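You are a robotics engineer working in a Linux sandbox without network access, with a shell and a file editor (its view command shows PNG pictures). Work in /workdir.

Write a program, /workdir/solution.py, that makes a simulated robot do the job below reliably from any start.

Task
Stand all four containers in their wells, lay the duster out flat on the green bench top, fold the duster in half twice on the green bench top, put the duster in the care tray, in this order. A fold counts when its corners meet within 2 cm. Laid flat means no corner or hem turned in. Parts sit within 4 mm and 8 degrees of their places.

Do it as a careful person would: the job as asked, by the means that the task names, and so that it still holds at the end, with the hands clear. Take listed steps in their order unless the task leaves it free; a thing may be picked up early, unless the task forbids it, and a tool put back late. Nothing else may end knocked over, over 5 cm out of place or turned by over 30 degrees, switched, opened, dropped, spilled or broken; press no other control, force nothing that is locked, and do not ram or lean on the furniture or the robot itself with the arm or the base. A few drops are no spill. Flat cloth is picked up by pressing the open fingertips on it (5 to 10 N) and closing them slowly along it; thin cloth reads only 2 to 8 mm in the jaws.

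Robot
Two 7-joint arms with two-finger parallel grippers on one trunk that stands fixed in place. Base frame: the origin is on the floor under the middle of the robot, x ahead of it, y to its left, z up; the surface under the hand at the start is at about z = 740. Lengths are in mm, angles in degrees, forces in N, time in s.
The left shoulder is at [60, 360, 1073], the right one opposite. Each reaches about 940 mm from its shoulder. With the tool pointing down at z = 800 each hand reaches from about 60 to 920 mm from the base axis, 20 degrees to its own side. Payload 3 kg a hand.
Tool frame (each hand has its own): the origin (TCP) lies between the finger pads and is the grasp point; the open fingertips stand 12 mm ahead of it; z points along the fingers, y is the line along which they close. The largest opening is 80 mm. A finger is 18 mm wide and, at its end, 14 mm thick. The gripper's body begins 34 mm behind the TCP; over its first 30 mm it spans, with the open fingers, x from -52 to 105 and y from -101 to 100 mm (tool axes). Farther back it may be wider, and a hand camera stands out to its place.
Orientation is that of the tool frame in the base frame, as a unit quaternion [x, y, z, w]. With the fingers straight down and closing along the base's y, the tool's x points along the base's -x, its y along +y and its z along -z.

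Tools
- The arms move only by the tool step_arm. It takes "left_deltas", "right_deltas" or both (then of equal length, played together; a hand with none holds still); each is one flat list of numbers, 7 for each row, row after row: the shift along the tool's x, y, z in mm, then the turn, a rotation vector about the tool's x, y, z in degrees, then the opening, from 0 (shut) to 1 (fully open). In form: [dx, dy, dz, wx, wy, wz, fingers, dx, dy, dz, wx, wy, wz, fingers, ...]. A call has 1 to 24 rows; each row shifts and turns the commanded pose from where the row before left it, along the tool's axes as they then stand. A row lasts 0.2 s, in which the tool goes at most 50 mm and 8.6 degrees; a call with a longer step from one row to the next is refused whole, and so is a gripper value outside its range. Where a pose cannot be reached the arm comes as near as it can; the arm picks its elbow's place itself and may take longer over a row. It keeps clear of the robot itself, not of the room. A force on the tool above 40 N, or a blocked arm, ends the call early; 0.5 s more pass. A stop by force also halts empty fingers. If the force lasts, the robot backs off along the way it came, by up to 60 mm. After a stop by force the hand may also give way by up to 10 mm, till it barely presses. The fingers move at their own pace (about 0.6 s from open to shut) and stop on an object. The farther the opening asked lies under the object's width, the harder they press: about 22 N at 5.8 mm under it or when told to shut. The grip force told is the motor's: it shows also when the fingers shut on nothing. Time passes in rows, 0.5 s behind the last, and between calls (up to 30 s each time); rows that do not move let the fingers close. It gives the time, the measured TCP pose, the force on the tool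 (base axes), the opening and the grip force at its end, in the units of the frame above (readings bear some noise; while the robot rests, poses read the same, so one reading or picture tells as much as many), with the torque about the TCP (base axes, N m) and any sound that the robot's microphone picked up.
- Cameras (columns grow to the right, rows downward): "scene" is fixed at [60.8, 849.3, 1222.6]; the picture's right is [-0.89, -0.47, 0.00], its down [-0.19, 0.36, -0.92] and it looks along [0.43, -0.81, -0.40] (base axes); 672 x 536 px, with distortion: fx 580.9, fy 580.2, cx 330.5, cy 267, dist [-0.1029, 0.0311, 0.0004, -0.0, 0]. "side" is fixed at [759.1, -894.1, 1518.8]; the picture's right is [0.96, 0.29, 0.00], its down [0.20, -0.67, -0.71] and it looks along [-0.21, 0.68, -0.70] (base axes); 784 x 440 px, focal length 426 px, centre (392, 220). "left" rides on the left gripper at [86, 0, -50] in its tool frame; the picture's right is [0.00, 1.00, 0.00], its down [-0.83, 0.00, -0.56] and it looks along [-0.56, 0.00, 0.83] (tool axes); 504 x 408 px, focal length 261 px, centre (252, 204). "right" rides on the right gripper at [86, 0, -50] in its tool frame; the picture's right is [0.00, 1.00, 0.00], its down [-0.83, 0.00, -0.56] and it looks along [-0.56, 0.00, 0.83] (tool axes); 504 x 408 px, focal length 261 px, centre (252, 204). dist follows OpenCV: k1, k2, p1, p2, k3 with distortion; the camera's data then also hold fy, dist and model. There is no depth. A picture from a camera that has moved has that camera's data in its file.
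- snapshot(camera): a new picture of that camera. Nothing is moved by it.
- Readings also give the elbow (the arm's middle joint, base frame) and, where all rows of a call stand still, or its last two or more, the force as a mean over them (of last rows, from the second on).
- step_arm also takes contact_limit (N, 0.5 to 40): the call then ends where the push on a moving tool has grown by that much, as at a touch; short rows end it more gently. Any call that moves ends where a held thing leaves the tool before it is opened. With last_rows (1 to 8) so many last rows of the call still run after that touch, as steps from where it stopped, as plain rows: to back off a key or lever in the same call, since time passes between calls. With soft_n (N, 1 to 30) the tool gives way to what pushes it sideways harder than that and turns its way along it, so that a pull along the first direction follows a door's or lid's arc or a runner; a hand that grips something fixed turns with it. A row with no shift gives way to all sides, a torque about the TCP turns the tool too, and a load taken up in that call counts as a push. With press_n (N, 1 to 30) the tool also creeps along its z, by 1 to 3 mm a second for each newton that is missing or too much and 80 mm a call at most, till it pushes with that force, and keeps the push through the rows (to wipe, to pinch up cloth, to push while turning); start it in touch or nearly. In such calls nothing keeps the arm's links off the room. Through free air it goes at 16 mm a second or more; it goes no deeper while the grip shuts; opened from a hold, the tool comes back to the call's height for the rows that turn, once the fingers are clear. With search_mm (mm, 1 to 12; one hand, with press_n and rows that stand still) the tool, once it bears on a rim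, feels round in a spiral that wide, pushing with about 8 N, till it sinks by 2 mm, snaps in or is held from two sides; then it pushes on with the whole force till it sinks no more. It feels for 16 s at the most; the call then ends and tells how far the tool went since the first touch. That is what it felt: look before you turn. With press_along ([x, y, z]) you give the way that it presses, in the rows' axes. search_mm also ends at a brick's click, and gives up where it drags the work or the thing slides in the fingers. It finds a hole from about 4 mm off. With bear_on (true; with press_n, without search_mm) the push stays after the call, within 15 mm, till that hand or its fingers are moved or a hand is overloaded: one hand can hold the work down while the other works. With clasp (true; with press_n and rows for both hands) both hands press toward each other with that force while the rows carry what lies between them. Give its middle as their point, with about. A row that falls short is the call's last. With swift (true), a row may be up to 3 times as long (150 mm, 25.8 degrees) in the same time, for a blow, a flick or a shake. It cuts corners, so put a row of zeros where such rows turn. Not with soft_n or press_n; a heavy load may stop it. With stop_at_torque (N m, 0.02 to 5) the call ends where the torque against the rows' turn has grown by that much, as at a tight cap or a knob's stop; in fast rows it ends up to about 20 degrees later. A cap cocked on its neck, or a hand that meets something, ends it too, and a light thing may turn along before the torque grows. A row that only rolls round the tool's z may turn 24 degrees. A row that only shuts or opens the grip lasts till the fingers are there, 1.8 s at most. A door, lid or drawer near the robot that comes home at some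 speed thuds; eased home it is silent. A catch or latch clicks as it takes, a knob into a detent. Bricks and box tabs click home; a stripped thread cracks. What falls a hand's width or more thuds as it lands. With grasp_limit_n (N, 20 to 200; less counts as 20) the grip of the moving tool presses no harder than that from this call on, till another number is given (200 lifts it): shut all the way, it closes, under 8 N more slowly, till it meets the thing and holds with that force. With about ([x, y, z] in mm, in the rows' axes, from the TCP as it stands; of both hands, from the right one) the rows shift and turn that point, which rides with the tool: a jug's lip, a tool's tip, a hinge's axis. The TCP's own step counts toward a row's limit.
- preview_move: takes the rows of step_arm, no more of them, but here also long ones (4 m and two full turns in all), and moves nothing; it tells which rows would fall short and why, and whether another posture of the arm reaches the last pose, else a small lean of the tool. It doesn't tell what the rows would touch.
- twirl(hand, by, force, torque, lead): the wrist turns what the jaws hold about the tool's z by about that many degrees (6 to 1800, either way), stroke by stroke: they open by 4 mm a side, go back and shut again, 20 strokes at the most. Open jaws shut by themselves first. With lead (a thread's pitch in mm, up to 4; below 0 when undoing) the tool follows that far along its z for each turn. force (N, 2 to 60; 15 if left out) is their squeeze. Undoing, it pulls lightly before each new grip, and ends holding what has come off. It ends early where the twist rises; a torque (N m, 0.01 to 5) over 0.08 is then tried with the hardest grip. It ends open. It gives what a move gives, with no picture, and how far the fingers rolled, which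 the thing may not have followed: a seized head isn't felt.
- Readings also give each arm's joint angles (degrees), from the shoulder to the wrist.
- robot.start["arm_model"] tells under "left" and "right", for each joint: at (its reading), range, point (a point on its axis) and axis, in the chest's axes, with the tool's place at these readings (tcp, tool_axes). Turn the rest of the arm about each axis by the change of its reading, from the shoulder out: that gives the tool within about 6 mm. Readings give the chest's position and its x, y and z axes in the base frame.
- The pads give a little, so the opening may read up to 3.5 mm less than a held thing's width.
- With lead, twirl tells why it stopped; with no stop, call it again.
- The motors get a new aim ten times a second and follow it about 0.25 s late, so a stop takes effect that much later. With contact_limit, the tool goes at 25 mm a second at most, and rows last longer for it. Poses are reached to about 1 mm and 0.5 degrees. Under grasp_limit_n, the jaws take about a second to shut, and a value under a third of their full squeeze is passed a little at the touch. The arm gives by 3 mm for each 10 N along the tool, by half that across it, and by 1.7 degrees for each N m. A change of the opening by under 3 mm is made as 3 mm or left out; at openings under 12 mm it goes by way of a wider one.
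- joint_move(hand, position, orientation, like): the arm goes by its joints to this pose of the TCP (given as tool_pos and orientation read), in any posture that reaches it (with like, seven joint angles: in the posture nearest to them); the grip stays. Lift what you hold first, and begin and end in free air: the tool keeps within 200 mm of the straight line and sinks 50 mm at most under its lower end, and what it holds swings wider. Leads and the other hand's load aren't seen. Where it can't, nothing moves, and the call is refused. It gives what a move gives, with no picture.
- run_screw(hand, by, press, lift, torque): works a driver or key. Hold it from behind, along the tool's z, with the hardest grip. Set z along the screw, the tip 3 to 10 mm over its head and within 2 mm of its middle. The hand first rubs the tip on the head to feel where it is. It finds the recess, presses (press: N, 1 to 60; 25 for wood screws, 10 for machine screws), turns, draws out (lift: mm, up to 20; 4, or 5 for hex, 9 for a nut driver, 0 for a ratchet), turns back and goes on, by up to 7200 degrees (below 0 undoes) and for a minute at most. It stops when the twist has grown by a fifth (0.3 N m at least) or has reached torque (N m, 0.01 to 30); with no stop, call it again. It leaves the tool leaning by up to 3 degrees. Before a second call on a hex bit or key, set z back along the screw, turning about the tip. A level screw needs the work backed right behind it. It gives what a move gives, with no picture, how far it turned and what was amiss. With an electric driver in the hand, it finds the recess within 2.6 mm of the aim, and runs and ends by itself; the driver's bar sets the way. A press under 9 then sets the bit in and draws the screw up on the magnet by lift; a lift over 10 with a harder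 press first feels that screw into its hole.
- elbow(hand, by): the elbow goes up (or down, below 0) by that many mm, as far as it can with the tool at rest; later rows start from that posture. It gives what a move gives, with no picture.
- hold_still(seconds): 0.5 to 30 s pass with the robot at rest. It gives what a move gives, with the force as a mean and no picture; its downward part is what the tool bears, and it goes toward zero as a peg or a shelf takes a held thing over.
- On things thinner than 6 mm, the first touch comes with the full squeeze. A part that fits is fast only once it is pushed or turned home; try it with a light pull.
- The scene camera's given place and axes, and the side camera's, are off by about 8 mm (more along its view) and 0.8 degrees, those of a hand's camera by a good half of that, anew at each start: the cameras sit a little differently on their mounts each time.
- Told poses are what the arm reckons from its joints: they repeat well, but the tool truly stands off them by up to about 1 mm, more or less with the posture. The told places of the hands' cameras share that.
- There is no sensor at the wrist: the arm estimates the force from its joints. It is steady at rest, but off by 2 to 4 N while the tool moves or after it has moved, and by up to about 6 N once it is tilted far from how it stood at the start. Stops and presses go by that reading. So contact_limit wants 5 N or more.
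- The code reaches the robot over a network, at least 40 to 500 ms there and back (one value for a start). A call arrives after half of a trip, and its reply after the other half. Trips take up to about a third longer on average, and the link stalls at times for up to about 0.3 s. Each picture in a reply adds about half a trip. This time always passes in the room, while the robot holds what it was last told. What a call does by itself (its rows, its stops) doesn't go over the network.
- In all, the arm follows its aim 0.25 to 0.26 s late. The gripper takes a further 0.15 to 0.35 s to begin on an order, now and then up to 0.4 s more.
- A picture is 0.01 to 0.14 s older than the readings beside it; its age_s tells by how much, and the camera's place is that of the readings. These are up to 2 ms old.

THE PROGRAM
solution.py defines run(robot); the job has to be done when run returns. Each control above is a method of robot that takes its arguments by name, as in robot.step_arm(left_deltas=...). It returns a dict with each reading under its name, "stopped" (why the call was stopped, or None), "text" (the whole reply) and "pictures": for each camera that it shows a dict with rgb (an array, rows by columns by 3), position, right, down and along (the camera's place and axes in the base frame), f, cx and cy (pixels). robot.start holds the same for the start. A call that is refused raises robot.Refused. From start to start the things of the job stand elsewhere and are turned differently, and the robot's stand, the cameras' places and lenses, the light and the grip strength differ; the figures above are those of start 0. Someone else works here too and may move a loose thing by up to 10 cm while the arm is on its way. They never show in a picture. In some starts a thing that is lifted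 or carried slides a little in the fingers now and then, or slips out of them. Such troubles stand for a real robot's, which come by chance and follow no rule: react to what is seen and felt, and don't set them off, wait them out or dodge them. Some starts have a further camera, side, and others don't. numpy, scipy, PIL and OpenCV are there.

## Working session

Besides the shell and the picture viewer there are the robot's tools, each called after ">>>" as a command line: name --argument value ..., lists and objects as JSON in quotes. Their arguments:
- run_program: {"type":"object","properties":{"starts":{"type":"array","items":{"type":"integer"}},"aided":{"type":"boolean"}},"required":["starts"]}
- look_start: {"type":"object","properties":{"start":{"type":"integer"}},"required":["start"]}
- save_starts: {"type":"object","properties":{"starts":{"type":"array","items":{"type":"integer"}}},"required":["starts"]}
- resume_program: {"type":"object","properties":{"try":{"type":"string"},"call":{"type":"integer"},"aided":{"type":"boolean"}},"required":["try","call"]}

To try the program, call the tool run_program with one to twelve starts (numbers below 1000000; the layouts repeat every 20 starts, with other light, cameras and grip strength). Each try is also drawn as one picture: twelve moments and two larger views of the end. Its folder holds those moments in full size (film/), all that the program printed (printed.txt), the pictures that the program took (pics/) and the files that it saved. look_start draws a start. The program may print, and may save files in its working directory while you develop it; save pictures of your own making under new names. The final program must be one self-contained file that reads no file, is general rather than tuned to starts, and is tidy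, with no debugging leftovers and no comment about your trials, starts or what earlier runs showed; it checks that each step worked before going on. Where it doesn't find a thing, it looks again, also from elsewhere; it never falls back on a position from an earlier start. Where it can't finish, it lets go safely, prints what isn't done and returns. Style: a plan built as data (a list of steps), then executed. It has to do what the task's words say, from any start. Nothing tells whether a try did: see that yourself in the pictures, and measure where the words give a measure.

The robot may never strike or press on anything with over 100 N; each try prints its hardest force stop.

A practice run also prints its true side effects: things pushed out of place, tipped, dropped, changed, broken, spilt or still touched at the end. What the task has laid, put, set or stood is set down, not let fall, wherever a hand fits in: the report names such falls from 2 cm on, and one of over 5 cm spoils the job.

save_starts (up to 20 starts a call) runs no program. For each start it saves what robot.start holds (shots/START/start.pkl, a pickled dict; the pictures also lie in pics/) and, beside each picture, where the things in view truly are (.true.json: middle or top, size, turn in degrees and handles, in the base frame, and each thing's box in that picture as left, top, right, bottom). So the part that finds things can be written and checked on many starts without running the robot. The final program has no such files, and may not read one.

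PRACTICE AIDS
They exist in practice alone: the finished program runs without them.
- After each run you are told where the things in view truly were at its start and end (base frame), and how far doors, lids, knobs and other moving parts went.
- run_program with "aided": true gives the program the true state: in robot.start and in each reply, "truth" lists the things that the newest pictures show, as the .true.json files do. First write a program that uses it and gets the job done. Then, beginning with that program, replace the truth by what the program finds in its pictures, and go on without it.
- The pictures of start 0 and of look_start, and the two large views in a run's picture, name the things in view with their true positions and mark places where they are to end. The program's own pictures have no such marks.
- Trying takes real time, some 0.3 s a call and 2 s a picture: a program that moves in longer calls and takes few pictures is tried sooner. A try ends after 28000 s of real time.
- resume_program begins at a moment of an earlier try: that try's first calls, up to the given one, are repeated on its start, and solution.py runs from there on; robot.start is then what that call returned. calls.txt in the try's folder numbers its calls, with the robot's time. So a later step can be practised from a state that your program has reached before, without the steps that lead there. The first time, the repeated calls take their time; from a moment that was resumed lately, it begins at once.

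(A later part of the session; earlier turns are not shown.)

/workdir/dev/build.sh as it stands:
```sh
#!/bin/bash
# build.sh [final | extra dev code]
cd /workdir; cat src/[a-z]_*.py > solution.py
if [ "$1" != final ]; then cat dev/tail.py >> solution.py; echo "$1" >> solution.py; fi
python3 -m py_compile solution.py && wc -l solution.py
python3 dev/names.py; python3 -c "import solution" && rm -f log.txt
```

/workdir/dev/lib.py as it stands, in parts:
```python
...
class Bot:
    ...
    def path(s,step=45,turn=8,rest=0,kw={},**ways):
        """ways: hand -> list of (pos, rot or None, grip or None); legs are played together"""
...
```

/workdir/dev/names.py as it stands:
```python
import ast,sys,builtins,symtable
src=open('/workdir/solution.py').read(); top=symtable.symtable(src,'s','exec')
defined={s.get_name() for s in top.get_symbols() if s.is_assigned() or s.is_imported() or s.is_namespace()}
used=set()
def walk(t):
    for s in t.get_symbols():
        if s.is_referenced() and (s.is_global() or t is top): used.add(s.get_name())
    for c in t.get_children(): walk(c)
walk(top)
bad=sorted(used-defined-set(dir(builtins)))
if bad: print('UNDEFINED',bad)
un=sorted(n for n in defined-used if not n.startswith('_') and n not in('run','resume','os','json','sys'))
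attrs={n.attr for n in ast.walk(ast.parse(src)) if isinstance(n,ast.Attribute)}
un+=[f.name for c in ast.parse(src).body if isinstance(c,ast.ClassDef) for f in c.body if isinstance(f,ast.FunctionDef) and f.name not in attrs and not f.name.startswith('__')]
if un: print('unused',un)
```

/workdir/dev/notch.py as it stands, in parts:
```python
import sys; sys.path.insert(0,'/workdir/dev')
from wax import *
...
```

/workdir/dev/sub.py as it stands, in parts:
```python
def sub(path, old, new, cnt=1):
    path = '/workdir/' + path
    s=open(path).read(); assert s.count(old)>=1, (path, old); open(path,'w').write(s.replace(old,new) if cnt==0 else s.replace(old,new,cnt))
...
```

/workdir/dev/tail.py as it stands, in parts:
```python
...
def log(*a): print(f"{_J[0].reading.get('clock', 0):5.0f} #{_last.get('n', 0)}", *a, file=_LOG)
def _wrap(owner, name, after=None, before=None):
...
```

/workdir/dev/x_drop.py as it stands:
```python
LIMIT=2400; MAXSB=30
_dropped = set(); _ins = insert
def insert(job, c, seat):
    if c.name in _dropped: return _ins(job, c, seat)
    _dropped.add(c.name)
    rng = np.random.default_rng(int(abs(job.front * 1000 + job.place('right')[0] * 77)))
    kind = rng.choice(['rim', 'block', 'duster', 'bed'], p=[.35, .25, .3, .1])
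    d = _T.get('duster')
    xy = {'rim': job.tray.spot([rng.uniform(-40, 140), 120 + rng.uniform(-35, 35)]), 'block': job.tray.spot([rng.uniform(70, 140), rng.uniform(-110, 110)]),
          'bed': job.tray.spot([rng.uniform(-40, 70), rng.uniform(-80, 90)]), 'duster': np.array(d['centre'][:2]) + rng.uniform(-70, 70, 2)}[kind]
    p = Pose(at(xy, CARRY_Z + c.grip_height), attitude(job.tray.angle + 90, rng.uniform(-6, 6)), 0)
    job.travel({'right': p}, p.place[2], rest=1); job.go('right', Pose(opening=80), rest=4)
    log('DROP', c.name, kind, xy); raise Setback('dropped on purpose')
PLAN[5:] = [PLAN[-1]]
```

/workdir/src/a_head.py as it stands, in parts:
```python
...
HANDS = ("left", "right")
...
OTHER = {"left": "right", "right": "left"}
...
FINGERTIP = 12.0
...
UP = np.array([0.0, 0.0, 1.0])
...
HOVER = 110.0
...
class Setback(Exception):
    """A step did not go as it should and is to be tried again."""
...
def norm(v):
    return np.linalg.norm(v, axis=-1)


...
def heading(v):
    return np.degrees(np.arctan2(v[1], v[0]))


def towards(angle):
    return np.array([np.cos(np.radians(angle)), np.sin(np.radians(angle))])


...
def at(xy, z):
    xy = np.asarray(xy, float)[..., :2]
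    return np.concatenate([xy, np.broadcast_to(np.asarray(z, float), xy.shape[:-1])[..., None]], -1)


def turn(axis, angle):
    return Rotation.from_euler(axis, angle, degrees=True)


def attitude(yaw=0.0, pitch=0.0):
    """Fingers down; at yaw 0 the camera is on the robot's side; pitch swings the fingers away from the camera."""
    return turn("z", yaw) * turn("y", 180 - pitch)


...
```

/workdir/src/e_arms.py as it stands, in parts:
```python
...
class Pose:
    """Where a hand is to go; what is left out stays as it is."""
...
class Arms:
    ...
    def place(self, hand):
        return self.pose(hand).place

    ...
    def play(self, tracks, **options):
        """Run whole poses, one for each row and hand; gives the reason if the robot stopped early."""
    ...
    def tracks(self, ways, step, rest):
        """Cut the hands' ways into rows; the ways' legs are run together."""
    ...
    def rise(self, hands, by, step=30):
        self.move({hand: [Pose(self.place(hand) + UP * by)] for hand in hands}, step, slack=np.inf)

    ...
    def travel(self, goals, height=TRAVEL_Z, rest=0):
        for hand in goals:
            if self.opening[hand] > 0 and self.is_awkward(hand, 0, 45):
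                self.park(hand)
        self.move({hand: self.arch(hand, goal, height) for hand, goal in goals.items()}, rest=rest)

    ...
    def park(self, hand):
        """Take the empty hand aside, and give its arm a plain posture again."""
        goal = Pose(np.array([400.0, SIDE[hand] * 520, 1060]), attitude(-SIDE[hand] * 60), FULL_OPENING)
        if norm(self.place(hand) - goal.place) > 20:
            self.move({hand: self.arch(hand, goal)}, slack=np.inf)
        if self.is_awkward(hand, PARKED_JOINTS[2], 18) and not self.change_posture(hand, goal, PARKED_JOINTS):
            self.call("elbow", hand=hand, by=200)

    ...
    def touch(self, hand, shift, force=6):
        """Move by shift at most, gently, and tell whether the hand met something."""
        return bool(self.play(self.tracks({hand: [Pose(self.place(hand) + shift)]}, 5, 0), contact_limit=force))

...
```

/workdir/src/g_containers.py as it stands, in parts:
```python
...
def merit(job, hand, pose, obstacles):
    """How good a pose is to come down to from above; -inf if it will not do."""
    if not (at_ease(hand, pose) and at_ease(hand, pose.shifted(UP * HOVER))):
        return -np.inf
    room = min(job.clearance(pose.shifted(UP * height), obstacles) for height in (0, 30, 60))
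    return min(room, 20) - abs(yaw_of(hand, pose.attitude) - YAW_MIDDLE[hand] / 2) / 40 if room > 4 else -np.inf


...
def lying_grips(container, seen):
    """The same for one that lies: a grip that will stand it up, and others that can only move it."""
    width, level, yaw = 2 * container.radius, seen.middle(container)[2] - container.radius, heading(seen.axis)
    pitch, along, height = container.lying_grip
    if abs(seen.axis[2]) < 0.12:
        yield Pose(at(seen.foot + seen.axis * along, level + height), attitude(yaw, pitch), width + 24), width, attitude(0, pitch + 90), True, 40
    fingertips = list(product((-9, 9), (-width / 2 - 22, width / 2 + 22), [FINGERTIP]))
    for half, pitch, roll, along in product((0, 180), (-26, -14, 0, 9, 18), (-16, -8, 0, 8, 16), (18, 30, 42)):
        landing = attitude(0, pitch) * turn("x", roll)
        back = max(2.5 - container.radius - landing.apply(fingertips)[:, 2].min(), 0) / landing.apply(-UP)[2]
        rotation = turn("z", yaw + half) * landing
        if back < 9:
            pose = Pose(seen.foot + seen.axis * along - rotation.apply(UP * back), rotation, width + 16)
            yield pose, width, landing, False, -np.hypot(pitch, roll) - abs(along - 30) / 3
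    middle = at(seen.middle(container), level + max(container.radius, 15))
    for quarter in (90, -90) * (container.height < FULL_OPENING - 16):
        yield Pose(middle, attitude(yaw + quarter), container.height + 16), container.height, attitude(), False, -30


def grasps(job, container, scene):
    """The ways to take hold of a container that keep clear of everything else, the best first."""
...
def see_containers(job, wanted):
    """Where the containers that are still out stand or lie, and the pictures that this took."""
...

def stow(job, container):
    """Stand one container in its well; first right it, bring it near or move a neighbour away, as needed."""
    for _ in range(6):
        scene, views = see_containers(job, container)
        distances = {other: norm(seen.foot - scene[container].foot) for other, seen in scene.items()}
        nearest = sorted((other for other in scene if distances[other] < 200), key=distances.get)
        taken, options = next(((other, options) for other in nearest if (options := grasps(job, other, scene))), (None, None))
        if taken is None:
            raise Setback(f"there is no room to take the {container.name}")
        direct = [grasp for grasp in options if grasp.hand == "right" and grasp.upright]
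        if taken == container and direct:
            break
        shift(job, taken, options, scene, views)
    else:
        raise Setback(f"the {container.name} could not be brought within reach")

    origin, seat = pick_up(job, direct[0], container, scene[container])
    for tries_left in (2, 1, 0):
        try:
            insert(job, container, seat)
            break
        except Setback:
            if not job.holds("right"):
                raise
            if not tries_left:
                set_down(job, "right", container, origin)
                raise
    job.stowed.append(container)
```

```bash
cd /workdir/runs; for s in 42 44 46 41; do echo "=== $s"; grep -n "DROP" 083_start$s/log.txt; awk '/DROP/{n=NR} {a[NR]=$0} END{for(i=n;i<=n+22&&i<=NR;i++) print substr(a[i],1,190)}' 083_start$s/log.txt | grep -v "sight \(polish\|oil\)" ; done
```

```text
=== 42
21:   89 #54 DROP wax stick rim [ 709.  -256.7]
   89 #54 DROP wax stick rim [ 709.  -256.7]
   89 #54 == setback in 'stand the wax stick in its well': dropped on purpose
   98 #58   sight wax stick none [697.0, -307.0, 771.0]
   98 #58   sight grease tub [629.3 368.  740. ]  0.92 T [628.0, 368.0, 770.0] 
  100 #60   sight wax stick none [697.0, -307.0, 771.0]
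  100 #60   sight grease tub [629.9 368.4 740. ]  0.91 T [628.0, 368.0, 770.0] 
  107 #63   sight wax stick [ 674.4 -330.7  760. ] LYING 34 0.76 T [697.0, -307.0, 771.0] 112
  107 #63   sight grease tub none [628.0, 368.0, 770.0]
  114 #67   inspect wax stick mid [ 697.1 -306.9  770. ] axis [-0.6, -0.66, -0.45] m 0.88 T [697.0, -307.0, 771.0] tilt 112
  114 #67 == setback in 'stand the wax stick in its well': there is no room to take the wax stick
  123 #70    joint_move right [-4.0, -31.7, -20.0, 149.7, -11.6, 60.9, -75.7] [ 400.  -519.9 1059.5]
  127 #72 cloth 1 uncover whole 1 area 0.25 L [122.6 122.6] W [208.4 207.6] ang -25.0 stray 29.8 blunt 29.5 hems 0 near [ 71.9 154.1] T (635,-32,1) (619,79,19) (557,-14,24) (560,-130,1) side
  135 #75   sight wax stick none [697.0, -307.0, 771.0]
  135 #75   sight grease tub [629.4 368.2 740. ]  0.91 T [628.0, 368.0, 770.0] 
  137 #77   sight wax stick none [697.0, -307.0, 771.0]
=== 44
21:   75 #54 DROP wax stick rim [ 658.7 -251.6]
   75 #54 DROP wax stick rim [ 658.7 -251.6]
   75 #54 == setback in 'stand the wax stick in its well': dropped on purpose
   82 #58   sight wax stick none [611.0, -267.0, 760.0]
   82 #58   sight grease tub [585.5 166.7 740. ]  0.84 T [585.0, 169.0, 770.0] 
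   84 #60   sight wax stick none [611.0, -267.0, 760.0]
   84 #60   sight grease tub [586.3 167.2 740. ]  0.80 T [585.0, 169.0, 770.0] 
   91 #63   sight wax stick [ 583.9 -281.5  760. ] LYING 29 0.69 T [611.0, -267.0, 760.0] 90
   91 #63   sight grease tub [585.1 169.5 740. ]  0.86 T [585.0, 169.0, 770.0] 
   96 #67   inspect wax stick mid [ 611.  -266.5  760. ] axis [-0.87, -0.49, -0.0] m 0.87 T [611.0, -267.0, 760.0] tilt 90
   96 #67 == setback in 'stand the wax stick in its well': there is no room to take the wax stick
  105 #71 cloth 1 uncover whole 1 area 0.23 L [136.6 126. ] W [206.9 217.1] ang -31.2 stray 18.3 blunt 32.7 hems 0 near [221.7 290.8] T (676,-68,1) (673,65,2) (662,-49,77) (657,-174,1) sides
  112 #74   sight wax stick none [611.0, -267.0, 760.0]
  112 #74   sight grease tub [585.6 167.1 740. ]  0.86 T [585.0, 169.0, 770.0] 
  114 #76   sight wax stick none [611.0, -267.0, 760.0]
  114 #76   sight grease tub [586.4 167.2 740. ]  0.79 T [585.0, 169.0, 770.0] 
=== 46
15:   55 #40 DROP wax stick block [ 604.5 -300.8]
   55 #40 DROP wax stick block [ 604.5 -300.8]
   55 #40 == setback in 'stand the wax stick in its well': dropped on purpose
   61 #44   sight wax stick none [602.0, -336.0, 773.0]
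   61 #44   sight grease tub [541.5 301.7 740. ]  0.80 T [542.0, 301.0, 770.0] 
   63 #46   sight wax stick none [602.0, -336.0, 773.0]
   63 #46   sight grease tub [541.7 301.4 740. ]  0.81 T [542.0, 301.0, 770.0] 
   70 #49   sight wax stick [ 605.2 -382.7  760. ] LYING 92 0.77 T [602.0, -336.0, 773.0] 59
   70 #49   sight grease tub [541.4 301.1 740. ]  0.85 T [542.0, 301.0, 770.0] 
   75 #53   inspect wax stick mid [ 602.3 -333.7  770.7] axis [-0.05, -0.85, 0.53] m 0.89 T [602.0, -336.0, 773.0] tilt 59
   75 #53 == setback in 'stand the wax stick in its well': there is no room to take the wax stick
   81 #56    joint_move right [-4.1, -31.8, -19.7, 149.8, -12.1, 60.9, -75.1] [ 400.  -519.8 1060.3]
   84 #58 cloth 1 uncover whole 1 area 0.24 L [154.8  92. ] W [178.5 206.9] ang -44.7 stray 36.1 blunt 18.9 hems 0 near [118.8 259.8] T (536,-38,1) (556,53,2) (479,22,57) (476,-145,1) sides 
   91 #61   sight wax stick none [602.0, -336.0, 773.0]
   91 #61   sight grease tub [541.4 301.5 740. ]  0.82 T [542.0, 301.0, 770.0] 
   93 #63   sight wax stick none [602.0, -336.0, 773.0]
=== 41
21:   84 #54 DROP wax stick block [ 728.8 -559.6]
145:  390 #203 DROP grease tub rim [ 705.3 -404.3]
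  390 #203 DROP grease tub rim [ 705.3 -404.3]
  390 #203 == setback in 'stand the grease tub in its well': dropped on purpose
  397 #206    joint_move right [-4.0, -31.8, -19.9, 149.8, -11.7, 60.9, -75.2] [ 400.3 -519.5 1060.3]
  400 #208   sight grease tub none [662.0, -407.0, 763.0]
  402 #210   sight grease tub [949.3 -55.6 740. ]  0.44 T [662.0, -407.0, 763.0] 90
  409 #213   sight grease tub [ 640.4 -411.9  763. ] LYING -1 0.64 T [662.0, -407.0, 763.0] 90
  417 #216   sight grease tub none [662.0, -407.0, 763.0]
  424 #219   sight grease tub [ 692.2 -402.1  763. ] LYING -175 0.65 T [662.0, -407.0, 763.0] 90
  428 #223   inspect grease tub mid [ 665.  -405.8  763.4] axis [-0.98, 0.01, -0.19] m 0.82 T [662.0, -407.0, 763.0] tilt 90
  428 #223 == setback in 'stand the grease tub in its well': there is no room to take the grease tub
  438 #227 cloth 3 uncover whole 1 area 0.28 L [195.8 175.3] W [198.7 151.6] ang 22.9 stray 18.7 blunt 38.3 hems 0 near [99.6 70.3] T (599,-209,1) (644,-82,20) (607,-130,75) (544,-329,1) sid
  444 #230   sight grease tub none [662.0, -407.0, 763.0]
```

```bash
cd /workdir/runs; for s in 40 48 50; do echo "=== $s"; grep -n "DROP" 083_start$s/log.txt; awk '/DROP/{n=NR} {a[NR]=$0} END{for(i=n;i<=NR;i++) print substr(a[i],1,170)}' 083_start$s/log.txt | grep -v "sight \|cloth" | head -24 ; done
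```

```text
=== 40
29:   85 #58 DROP wax stick duster [735.  -17.6]
169:  480 #256 DROP grease tub rim [ 651.1 -220.8]
223:  648 #343 DROP polish pot block [ 675.  -312.6]
  648 #343 DROP polish pot block [ 675.  -312.6]
  648 #343 == setback in 'stand the polish pot in its well': dropped on purpose
  655 #346    joint_move right [-4.5, -31.9, -19.5, 150.0, -11.6, 60.7, -75.7] [ 399.4 -519.6 1059.3]
  692 #367   inspect polish pot mid [ 861.9 -316.9  759.4] axis [0.36, 0.25, -0.9] m 0.82 T [848.0, -321.0, 766.0] tilt 180
  692 #367 == setback in 'stand the polish pot in its well': there is no room to take the polish pot
  714 #378    joint_move left [-3.7, -31.9, -20.3, 149.7, -12.0, 60.9, -75.4] [ 400.   520.3 1060.1]
  736 #390 == setback in 'stand the polish pot in its well': the polish pot is not in sight
  779 #413   inspect polish pot mid [ 854.5 -320.1  770.6] axis [0.58, 0.06, -0.81] m 0.87 T [848.0, -321.0, 766.0] tilt 180
  779 #413 pick polish pot right [ 849.6 -320.6  777.5] yaw 6 lean 9 False merit 13
  782 #415   again polish pot mid [ 856.  -323.2  770.6] m 1.00 was 0.87 T [848.0, -321.0, 766.0] tilt 180
  788 #417   touch False [ 851.3 -323.9  777.7] [0.7, -0.3, 0.8]
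  791 #419   picked w 45.2
  798 #422   touch True [555.3  56.3 777.6] [-0.6, -0.5, -1.5]
  803 #426   set down [554.4  56.5 772.8] yaw 30
  838 #444 == setback in 'stand the polish pot in its well': the polish pot is not in sight
  851 #449 pinch {'left': ([665.0, -103.0], 140)}
  868 #453   pinched [3.6]
  885 #462    joint_move left [-3.6, -31.8, -20.4, 149.7, -12.0, 60.8, -75.3] [ 400.5  520.3 1060.4]
  907 #474 == setback in 'stand the polish pot in its well': the polish pot is not in sight
  913 #477    joint_move right [-4.4, -31.6, -19.5, 149.6, -11.8, 61.0, -75.6] [ 400.6 -520.8 1060.2]
  943 #494 == setback in 'stand the polish pot in its well': the polish pot is not in sight
  988 #516 == setback in 'stand the polish pot in its well': the polish pot is not in sight
  996 #519    joint_move right [-3.1, -32.0, -20.8, 149.7, -12.3, 61.0, -75.1] [ 400.2 -519.9 1060.5]
 1019 #531    joint_move left [-3.8, -31.8, -20.3, 149.8, -11.8, 60.8, -75.5] [ 400.3  519.9 1059.8]
=== 48
29:   94 #58 DROP wax stick block [ 737.8 -394. ]
137:  365 #196 DROP grease tub duster [672.  -45.3]
194:  547 #286 DROP polish pot duster [ 689.2 -110.7]
219:  638 #335 DROP oil bottle block [ 759.9 -325.2]
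  638 #335 DROP oil bottle block [ 759.9 -325.2]
  638 #335 == setback in 'stand the oil bottle in its well': dropped on purpose
  645 #338    joint_move right [-4.3, -31.9, -19.7, 150.0, -11.8, 60.6, -75.2] [ 399.9 -519.6 1059.8]
  677 #355   inspect oil bottle mid [ 978.6 -407.2  753.2] axis [0.08, -0.99, -0.08] m 0.89 T [976.0, -407.0, 757.0] tilt 90
  677 #355 == setback in 'stand the oil bottle in its well': there is no room to take the oil bottle
  724 #377   inspect oil bottle mid [ 974.5 -407.3  756.5] axis [-0.03, -1.0, 0.0] m 0.84 T [976.0, -407.0, 757.0] tilt 90
  724 #377 == setback in 'stand the oil bottle in its well': there is no room to take the oil bottle
  732 #380    joint_move right [-3.9, -31.7, -19.9, 149.6, -11.9, 61.1, -75.4] [ 400.4 -519.5 1060.2]
  764 #397   inspect oil bottle mid [ 981.1 -406.7  751.5] axis [0.11, -0.99, -0.1] m 0.90 T [976.0, -407.0, 757.0] tilt 90
  764 #397 == setback in 'stand the oil bottle in its well': there is no room to take the oil bottle
  788 #408    joint_move left [-3.7, -31.7, -20.3, 149.6, -11.9, 61.1, -75.2] [ 400.5  520.4 1060.3]
  798 #414   inspect oil bottle mid [ 974.3 -407.6  756.5] axis [-0.04, -1.0, 0.0] m 0.85 T [976.0, -407.0, 757.0] tilt 90
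  798 #414 == setback in 'stand the oil bottle in its well': there is no room to take the oil bottle
  805 #417    joint_move right [-4.2, -31.8, -19.8, 149.9, -11.8, 60.8, -75.4] [ 399.7 -519.9 1059.7]
  836 #434   inspect oil bottle mid [ 983.9 -406.8  748.8] axis [0.13, -0.99, -0.11] m 0.89 T [976.0, -407.0, 757.0] tilt 90
  836 #434 == setback in 'stand the oil bottle in its well': there is no room to take the oil bottle
  882 #456   inspect oil bottle mid [ 974.6 -407.5  756.5] axis [-0.02, -1.0, 0.0] m 0.84 T [976.0, -407.0, 757.0] tilt 90
  882 #456 == setback in 'stand the oil bottle in its well': there is no room to take the oil bottle
  890 #459    joint_move right [-4.1, -31.9, -19.8, 149.8, -11.9, 60.9, -75.1] [ 400.  -520.  1060.3]
  921 #476   inspect oil bottle mid [ 977.4 -407.   754. ] axis [0.08, -0.99, -0.07] m 0.88 T [976.0, -407.0, 757.0] tilt 90
  921 #476 == setback in 'stand the oil bottle in its well': there is no room to take the oil bottle
  946 #487    joint_move left [-4.1, -32.0, -19.9, 149.8, -11.8, 61.0, -75.2] [ 399.1  520.2 1060.6]
  970 #499   inspect oil bottle mid [ 977.5 -407.   754. ] axis [0.09, -0.99, -0.08] m 0.88 T [976.0, -407.0, 757.0] tilt 90
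  970 #499 == setback in 'stand the oil bottle in its well': there is no room to take the oil bottle
=== 50
15:   57 #40 DROP wax stick bed [ 711.5 -326.1]
87:  252 #145 DROP grease tub block [ 821.5 -297.7]
  252 #145 DROP grease tub block [ 821.5 -297.7]
  252 #145 == setback in 'stand the grease tub in its well': dropped on purpose
  259 #148    joint_move right [-4.1, -31.8, -19.9, 149.8, -11.9, 60.9, -75.1] [ 399.8 -520.3 1060.2]
  291 #165   inspect grease tub mid [1032.1 -322.1  755. ] axis [0.07, -1.0, 0.0] m 0.91 T [1033.0, -321.0, 755.0] tilt 90
  291 #165 == setback in 'stand the grease tub in its well': there is no room to take the grease tub
  333 #187   inspect grease tub mid [1031.2 -321.   755. ] axis [0.07, -1.0, 0.0] m 0.88 T [1033.0, -321.0, 755.0] tilt 90
  333 #187 == setback in 'stand the grease tub in its well': there is no room to take the grease tub
  341 #190    joint_move right [-4.1, -31.8, -19.8, 149.8, -12.0, 60.8, -75.0] [ 400.1 -520.2 1060. ]
  370 #207   inspect grease tub mid [1032.7 -320.2  755. ] axis [0.08, -1.0, 0.0] m 0.89 T [1033.0, -321.0, 755.0] tilt 90
  370 #207 == setback in 'stand the grease tub in its well': there is no room to take the grease tub
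  392 #218    joint_move left [-3.7, -31.9, -20.2, 149.7, -12.2, 61.0, -74.9] [ 399.9  520.1 1060.3]
  414 #230   inspect grease tub mid [1032.1 -321.7  755. ] axis [0.06, -1.0, 0.0] m 0.91 T [1033.0, -321.0, 755.0] tilt 90
  414 #230 == setback in 'stand the grease tub in its well': there is no room to take the grease tub
  422 #233    joint_move right [-4.1, -31.8, -19.9, 149.8, -11.8, 60.8, -75.4] [ 400.3 -519.8 1059.9]
  452 #250   inspect grease tub mid [1032.4 -320.8  755. ] axis [0.07, -1.0, 0.0] m 0.91 T [1033.0, -321.0, 755.0] tilt 90
  452 #250 == setback in 'stand the grease tub in its well': there is no room to take the grease tub
  494 #272   inspect grease tub mid [1031.7 -321.1  755. ] axis [0.08, -1.0, 0.0] m 0.90 T [1033.0, -321.0, 755.0] tilt 90
  494 #272 == setback in 'stand the grease tub in its well': there is no room to take the grease tub
  501 #275    joint_move right [-4.2, -32.0, -19.8, 149.9, -12.0, 60.8, -75.1] [ 399.7 -520.6 1060.5]
  532 #292   inspect grease tub mid [1032.5 -320.8  755. ] axis [0.05, -1.0, 0.0] m 0.91 T [1033.0, -321.0, 755.0] tilt 90
  532 #292 == setback in 'stand the grease tub in its well': there is no room to take the grease tub
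  574 #314   inspect grease tub mid [1031.6 -321.2  755. ] axis [0.08, -1.0, 0.0] m 0.91 T [1033.0, -321.0, 755.0] tilt 90
  574 #314 == setback in 'stand the grease tub in its well': there is no room to take the grease tub
  581 #317    joint_move right [-3.9, -31.7, -20.2, 149.7, -11.7, 60.9, -75.7] [ 400.3 -519.9 1059.7]
```

```bash
cd /workdir; cat dev/sub.py; cat > /tmp/e.py <<'EOF'
import sys; sys.path.insert(0,'/workdir/dev')
from sub import *
sub(G, """    for half, pitch, roll, along in product((0, 180), (-26, -14, 0, 9, 18), (-16, -8, 0, 8, 16), (18, 30, 42)):
        landing = attitude(0, pitch) * turn("x", roll)
        back = max(2.5 - container.radius - landing.apply(fingertips)[:, 2].min(), 0) / landing.apply(-UP)[2]
        rotation = turn("z", yaw + half) * landing
        if back < 9:
            pose = Pose(seen.foot + seen.axis * along - rotation.apply(UP * back), rotation, width + 16)
            yield pose, width, landing, False, -np.hypot(pitch, roll) - abs(along - 30) / 3
""", """    holds = ((10, 6), (18, 0), (30, 0), (42, 0), (min(container.height, 60) - 10, 6))
    for half, pitch, roll, (along, shallow) in product((0, 180), (-26, -14, 0, 9, 18), (-16, -8, 0, 8, 16), holds):
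        landing = attitude(0, pitch) * turn("x", roll)
        back = max(2.5 - container.radius - landing.apply(fingertips)[:, 2].min(), shallow) / landing.apply(-UP)[2]
        rotation = turn("z", yaw + half) * landing
        if back < 9:
            pose = Pose(seen.foot + seen.axis * along - rotation.apply(UP * back), rotation, width + 16)
            yield pose, width, landing, False, -np.hypot(pitch, roll) - abs(along - 30) / 3 - shallow
""")
sub(G, """def stow(job, container):
    \"\"\"Stand one container in its well; first right it, bring it near or move a neighbour away, as needed.\"\"\"
    for _ in range(6):
        scene, views = see_containers(job, container)
        distances = {other: norm(seen.foot - scene[container].foot) for other, seen in scene.items()}
        nearest = sorted((other for other in scene if distances[other] < 200), key=distances.get)
        taken, options = next(((other, options) for other in nearest if (options := grasps(job, other, scene))), (None, None))
        if taken is None:
            raise Setback(f"there is no room to take the {container.name}")
""", """def draw_clear(job, container, scene):
    \"\"\"Set the fingertips astride a container that lies too near something to be gripped, and draw it into the open.\"\"\"
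    seen = scene[container]
    middle, obstacles = seen.middle(container), job.obstacles(item for item in scene.items() if item[0] != container)
    above = middle + UP * (container.radius + FINGERTIP + 8)
    options = [(hand, Pose(above, attitude(heading(seen.axis) + half, pitch), 1.2 * container.radius))
               for hand, half, pitch in product(HANDS, (0, 180), (0, 10, -10))]
    hand, pose = max(options, key=lambda option: merit(job, *option, obstacles))
    if seen.stands or merit(job, hand, pose, obstacles) == -np.inf:
        raise Setback(f"there is no room to take the {container.name}")
    way = max((at(towards(angle), 0) for angle in range(0, 360, 20)), key=lambda way: norm(obstacles - middle - way * 15).min())
    job.park(OTHER[hand])
    job.travel({hand: pose}, rest=1)
    job.touch(hand, -UP * 20)
    job.play(job.tracks({hand: [Pose(job.place(hand) + way * 40)]}, 6, 2), press_n=6)
    job.rise([hand], HOVER, 15)


def stow(job, container):
    \"\"\"Stand one container in its well; first right it, bring it near or make room round it, as needed.\"\"\"
    for _ in range(6):
        scene, views = see_containers(job, container)
        distances = {other: norm(seen.foot - scene[container].foot) for other, seen in scene.items()}
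        nearest = sorted((other for other in scene if distances[other] < 200), key=distances.get)
        taken, options = next(((other, options) for other in nearest if (options := grasps(job, other, scene))), (None, None))
        if taken is None:
            draw_clear(job, container, scene)
            continue
""")
EOF
python3 /tmp/e.py; cat >> dev/tail.py <<'EOF'
_wrap(G, 'draw_clear', lambda r, job, c, s: log('  drawn clear', job.place('right'), job.place('left')))
EOF
dev/build.sh "$(cat dev/x_drop.py)"
```

```text
def sub(path, old, new, cnt=1):
    path = '/workdir/' + path
    s=open(path).read(); assert s.count(old)>=1, (path, old); open(path,'w').write(s.replace(old,new) if cnt==0 else s.replace(old,new,cnt))
def cut(path, a, b, new):
    path = '/workdir/' + path
    s=open(path).read(); i=s.index(a); j=s.index(b, i+1) if b else len(s); open(path,'w').write(s[:i]+new+s[j:])
A,B,C,D,E,F,G,H,I=['src/'+n+'.py' for n in 'a_head b_view c_things d_cloth e_arms f_bench g_containers h_duster i_plan'.split()]
T='dev/tail.py'
2044 solution.py
unused ['load_state', 'st']
```

```bash
cd /workdir/runs; for s in 43 45 47 49 51 40 41 48 50; do echo "=== $s"; grep "DROP\|== \|pick " 083_start$s/log.txt | grep -v "on purpose\|no room" | cut -c1-150 | sed "s/setback in 'stand the [a-z ]* in its well'/SB/" | head -42; done | head -170
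```

```text
=== 43
   32 #25 == done: survey the bench
   41 #28 pick wax stick left [491.9 293.8 782. ] yaw -105 lean 0 True merit 19
   71 #44 pick wax stick right [630.7   1.5 782. ] yaw 30 lean 0 True merit 33
   94 #54 DROP wax stick block [ 614.  -420.9]
  133 #73 pick wax stick right [ 601.9 -581.6  754.5] yaw 74 lean 0 False merit 32
  176 #93 pick wax stick right [454.4  35.  759. ] yaw -16 lean 46 True merit 57
  221 #111 pick wax stick right [631.4  -0.7 782. ] yaw 45 lean 0 True merit 32
  238 #119 == SB: stopped in row 5 (right hand): the held thing left the tool; the commanded pose is now the
  255 #126 pick wax stick right [628.7  -0.2 782. ] yaw 30 lean 0 True merit 33
  288 #144 == done: stand the wax stick in its well
  294 #147 pick grease tub right [510.1 174.3 782. ] yaw 135 lean 0 True merit 30
  311 #154 == SB: the fingers missed the grease tub
  331 #165 pick grease tub right [594.  207.4 782. ] yaw -60 lean 0 True merit 30
  357 #175 DROP grease tub rim [ 666.7 -214. ]
  393 #192 pick grease tub right [ 666.6 -138.7  762.5] yaw 90 lean 49 True merit 56
  427 #208 pick grease tub right [432.2  40.6 782. ] yaw 30 lean 0 True merit 33
  461 #226 == done: stand the grease tub in its well
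  469 #230 pick polish pot left [564.5 247.2 778. ] yaw -75 lean 0 True merit 20
  500 #246 pick polish pot right [652.1 -40.3 778. ] yaw 15 lean 0 True merit 32
  523 #256 DROP polish pot duster [555.6 -60.5]
  655 #319 pick polish pot right [ 763.7 -165.1  767.6] yaw 46 lean 18 False merit -6
  696 #339 pick polish pot right [461.   82.6 769. ] yaw 13 lean 55 True merit 58
  739 #358 pick polish pot right [649.6 -40.  778. ] yaw 30 lean 0 True merit 33
  773 #376 == done: stand the polish pot in its well
  784 #383 pick oil bottle right [431.2 214.5 824. ] yaw 30 lean 0 True merit 33
  808 #393 DROP oil bottle duster [474.1  13.2]
  827 #403 pick oil bottle right [419.6 -80.7 762. ] yaw -75 lean 48 True merit 56
  875 #424 pick oil bottle right [451.3  82.1 824. ] yaw 15 lean 0 True merit 32
  910 #442 == done: stand the oil bottle in its well
  918 #445 == done: check the wells and take the hands away
=== 45
   26 #25 == done: survey the bench
   34 #28 pick wax stick left [624.3 253.2 782. ] yaw -30 lean 0 True merit 20
   59 #44 pick wax stick right [448.5 -22.  782. ] yaw 30 lean 0 True merit 33
   79 #54 DROP wax stick duster [637.8 -78.2]
   97 #63 pick wax stick right [665.9 -64.4 754.5] yaw 43 lean 0 False merit 32
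  135 #84 pick wax stick right [471.  -28.6 759. ] yaw -30 lean 46 True merit 57
  167 #101 pick wax stick right [ 426.4 -102.4  782. ] yaw 45 lean 0 True merit 32
  196 #119 == done: stand the wax stick in its well
  202 #122 pick grease tub right [451.2 193.2 782. ] yaw 30 lean 0 True merit 33
  224 #132 DROP grease tub rim [ 656.1 -294.3]
  248 #146 pick grease tub right [ 661.2 -187.8  762.5] yaw 90 lean 49 True merit 56
  283 #162 pick grease tub right [445.3 -24.3 782. ] yaw 45 lean 0 True merit 32
  313 #180 == done: stand the grease tub in its well
  320 #184 pick polish pot right [522.1 106.6 778. ] yaw 45 lean 0 True merit 32
  344 #194 DROP polish pot bed [ 497.2 -429.1]
  378 #213 pick polish pot right [ 488.2 -478.5  771. ] yaw 91 lean 0 False merit 31
  416 #233 pick polish pot left [506.3  26.4 769. ] yaw -90 lean 55 True merit 45
  444 #248 pick polish pot right [467.2 119.5 778. ] yaw 30 lean 0 True merit 33
  475 #266 == done: stand the polish pot in its well
  488 #274 pick oil bottle right [648.1 102.4 824. ] yaw 15 lean 0 True merit 33
  510 #284 DROP oil bottle rim [ 542.9 -273.5]
  532 #297 pick oil bottle right [ 546.1 -208.2  758.4] yaw 89 lean 0 False merit 31
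  571 #317 pick oil bottle right [501.7  63.6 758.9] yaw 31 lean 0 False merit 33
  609 #338 pick oil bottle left [469.5 132.2 762.4] yaw 30 lean 48 True merit 46
  613 #340 == SB: the oil bottle is not where it was
  635 #351 pick oil bottle left [469.9 132.1 761.6] yaw 30 lean 48 True merit 44
  639 #353 == SB: the oil bottle is not where it was
  652 #361 pick oil bottle left [473.1 133.6 762. ] yaw 28 lean 48 True merit 45
  699 #383 pick oil bottle right [507.5  40.1 824. ] yaw 15 lean 0 True merit 33
  724 #400 == done: stand the oil bottle in its well
  733 #404 == done: check the wells and take the hands away
=== 47
   38 #25 == done: survey the bench
   54 #32 pick wax stick left [462.2 314.9 782. ] yaw -30 lean 0 True merit 20
   86 #48 pick wax stick right [581.5  38.1 782. ] yaw 30 lean 0 True merit 33
  112 #58 DROP wax stick block [ 657.1 -393.2]
  140 #71 pick wax stick right [ 609.7 -396.6  762.5] yaw 1 lean 0 False merit 31
  195 #93 pick wax stick right [546.6  -0.5 759. ] yaw 0 lean 46 True merit 57
  242 #110 pick wax stick right [600.1  38.8 782. ] yaw 45 lean 0 True merit 32
  264 #119 == SB: stopped in row 8 (right hand): the held thing left the tool; the commanded pose is now the
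  300 #135 pick wax stick right [ 611.2 -201.8  755. ] yaw 82 lean 0 False merit -7
  352 #156 pick wax stick right [547.5 -13.1 759. ] yaw 29 lean 46 True merit 57
  400 #173 pick wax stick right [581.9  38.5 782. ] yaw 30 lean 0 True merit 32
  420 #181 == SB: stopped in row 5 (right hand): the held thing left the tool; the commanded pose is now the
  440 #190 pick wax stick right [613.9  -2.  759. ] yaw -53 lean 46 True merit 56
  485 #207 pick wax stick right [520.5 -22.6 782. ] yaw 30 lean 0 True merit 33
  505 #215 == SB: stopped in row 5 (right hand): the held thing left the tool; the commanded pose is now the
  534 #227 pick wax stick left [588.8   3.3 759. ] yaw 21 lean 46 True merit 45
  584 #245 pick wax stick right [602.9 -80.1 782. ] yaw 30 lean 0 True merit 33
  633 #265 == done: stand the wax stick in its well
  648 #272 pick grease tub left [719.  322.6 782. ] yaw 0 lean 0 True merit 20
  680 #288 pick grease tub right [580.7  38.5 782. ] yaw 30 lean 0 True merit 32
  706 #298 DROP grease tub block [ 668.6 -266.9]
  729 #308 pick grease tub right [ 630.1 -132.4  755. ] yaw 106 lean 0 False merit 31
  781 #330 pick grease tub right [562.7  -0.1 762.5] yaw -14 lean 49 True merit 57
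  796 #336 == SB: stopped in row 4 (right hand): the held thing left the tool; the commanded pose is now th
  826 #348 pick grease tub right [562.3   0.3 762.5] yaw -14 lean 49 True merit 57
  869 #365 pick grease tub right [601.4 -60.6 782. ] yaw 30 lean 0 True merit 32
  907 #383 == done: stand the grease tub in its well
  915 #386 pick polish pot right [475.6 131.8 778. ] yaw 15 lean 0 True merit 33
  937 #395 == SB: stopped in row 1 (right hand): the held thing left the tool; the commanded pose is now th
  952 #403 pick polish pot right [493.1 225.8 763. ] yaw 71 lean 0 False merit 31
 1008 #425 pick polish pot left [569.1  42.1 769. ] yaw 29 lean 55 True merit 45
 1059 #443 pick polish pot right [542.4 119.5 778. ] yaw 30 lean 0 True merit 32
 1099 #461 == done: stand the polish pot in its well
 1115 #469 pick oil bottle left [576.4 302.  824. ] yaw -45 lean 0 True merit 21
 1131 #477 == SB: stopped in row 4 (left hand): the held thing left the tool; the commanded pose is now the
 1146 #485 pick oil bottle left [600.8 287.4 762. ] yaw 67 lean 48 True merit 44
 1205 #507 pick oil bottle right [562.2  39.8 824. ] yaw 30 lean 0 True merit 33
 1225 #516 DROP oil bottle duster [721.6  21.3]
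 1255 #528 pick oil bottle right [686.5 -19.8 756.5] yaw 70 lean 0 False merit 32
 1306 #550 pick oil bottle left [560.8   8.5 762. ] yaw -91 lean 48 True merit 45
 1336 #560 == SB: the left hand fell short of [536. 123. 821.]
 1365 #571 pick oil bottle right [536.  164.4 756.5] yaw 97 lean 0 False merit 31
=== 49
   28 #25 == done: survey the bench
   36 #28 pick wax stick right [575.  223.9 782. ] yaw -45 lean 0 True merit 27
   64 #38 DROP wax stick rim [ 569.9 -300.2]
   89 #52 pick wax stick right [ 566.2 -342.7  754.5] yaw 85 lean 0 False merit 20
   98 #56 == SB: something is in the way of the wax stick
  130 #72 pick wax stick right [ 566.7 -339.1  762.5] yaw 84 lean 0 False merit 20
  172 #94 pick wax stick right [425.8 -38.2 759. ] yaw -61 lean 46 True merit 55
  214 #111 pick wax stick right [630.1 -17.9 782. ] yaw 30 lean 0 True merit 33
  246 #129 == done: stand the wax stick in its well
  252 #132 pick grease tub left [556.5 302.4 782. ] yaw -45 lean 0 True merit 20
  278 #148 pick grease tub right [630.1 -17.8 782. ] yaw 30 lean 0 True merit 33
  301 #158 DROP grease tub block [ 662.2 -444.9]
  344 #182 pick grease tub right [ 598.8 -437.5  790.5] yaw 187 lean 49 True merit 54
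  396 #206 pick grease tub right [408.7 -21.1 782. ] yaw 15 lean 0 True merit 33
  422 #223 == done: stand the grease tub in its well
  428 #226 pick polish pot right [457.6 112.9 778. ] yaw 30 lean 0 True merit 33
  451 #236 DROP polish pot duster [543.8 -31.3]
  470 #246 pick polish pot right [591.2  -1.3 763. ] yaw 36 lean 0 False merit 33
  510 #267 pick polish pot right [474.6  49.7 769. ] yaw -45 lean 55 True merit 57
  550 #284 pick polish pot right [448.4 161.1 778. ] yaw 30 lean 0 True merit 33
  583 #302 == done: stand the polish pot in its well
  596 #310 pick oil bottle right [607.  135.6 824. ] yaw 30 lean 0 True merit 33
  620 #320 DROP oil bottle rim [ 660.9 -303.5]
  638 #331 pick oil bottle right [ 633.1 -208.   756.5] yaw -12 lean 0 False merit 31
  678 #352 pick oil bottle left [508.1  36.  762. ] yaw -91 lean 48 True merit 45
  726 #373 pick oil bottle right [589.1  61.1 824. ] yaw 15 lean 0 True merit 32
  758 #391 == done: stand the oil bottle in its well
  766 #394 == done: check the wells and take the hands away
=== 51
   33 #25 == done: survey the bench
   49 #30 pick wax stick left [518.3 334.8 782. ] yaw -75 lean 0 True merit 20
   64 #37 == SB: stopped in row 5 (left hand): the held thing left the tool; the commanded pose is now the m
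   70 #41 pick wax stick left [528.1 336.8 782. ] yaw -30 lean 0 True merit 20
   98 #57 pick wax stick right [512.5  39.6 782. ] yaw 30 lean 0 True merit 33
  116 #65 == SB: stopped in row 5 (right hand): the held thing left the tool; the commanded pose is now the 
  141 #77 pick wax stick right [501.3  66.7 754.5] yaw 110 lean 0 False merit 24
  159 #84 == SB: the fingers missed the wax stick
  178 #93 pick wax stick right [542.7  23.5 759. ] yaw 187 lean 46 True merit 53
  195 #100 == SB: stopped in row 4 (right hand): the held thing left the tool; the commanded pose is now the
  222 #112 pick wax stick right [547.   25.9 759. ] yaw 188 lean 46 True merit 53
  268 #130 pick wax stick right [515.   78.9 782. ] yaw 60 lean 0 True merit 32
  290 #140 DROP wax stick duster [ 499.2 -135.8]
  331 #161 pick wax stick right [ 508.3 -175.   754.5] yaw -69 lean 0 False merit 30
  372 #182 pick wax stick right [520.9  21.1 759. ] yaw -61 lean 46 True merit 56
  418 #200 pick wax stick right [595.3 -20.1 782. ] yaw 30 lean 0 True merit 33
  454 #218 == done: stand the wax stick in its well
  460 #221 pick grease tub right [363.7 102.4 782. ] yaw 30 lean 0 True merit 33
  486 #231 DROP grease tub block [ 557.2 -411.7]
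  524 #251 pick grease tub right [ 549.2 -440.9  789.8] yaw 97 lean 27 False merit -12
  566 #271 pick grease tub right [421.2  56.7 762.5] yaw -15 lean 49 True merit 57
  614 #289 pick grease tub right [493.6  57.4 782. ] yaw 30 lean 0 True merit 32
  651 #307 == done: stand the grease tub in its well
  657 #310 pick polish pot right [671.3  97.8 778. ] yaw 15 lean 0 True merit 32
  683 #320 DROP polish pot duster [458.5 -51.4]
  703 #330 pick polish pot right [392.3 -49.3 763. ] yaw 11 lean 0 False merit 32
  742 #350 pick polish pot left [412.1  65.6 769. ] yaw -89 lean 55 True merit 45
  784 #367 pick polish pot right [491.3  59.1 778. ] yaw 30 lean 0 True merit 32
  819 #385 == done: stand the polish pot in its well
  833 #393 pick oil bottle right [460.4 220.5 824. ] yaw 15 lean 0 True merit 33
  857 #403 DROP oil bottle rim [ 401.3 -285.8]
  880 #416 pick oil bottle left [ 401.1 -283.3  852. ] yaw -30 lean 0 True merit 21
  921 #437 pick oil bottle right [391.4  61.1 824. ] yaw 30 lean 0 True merit 33
  956 #455 == done: stand the oil bottle in its well
```

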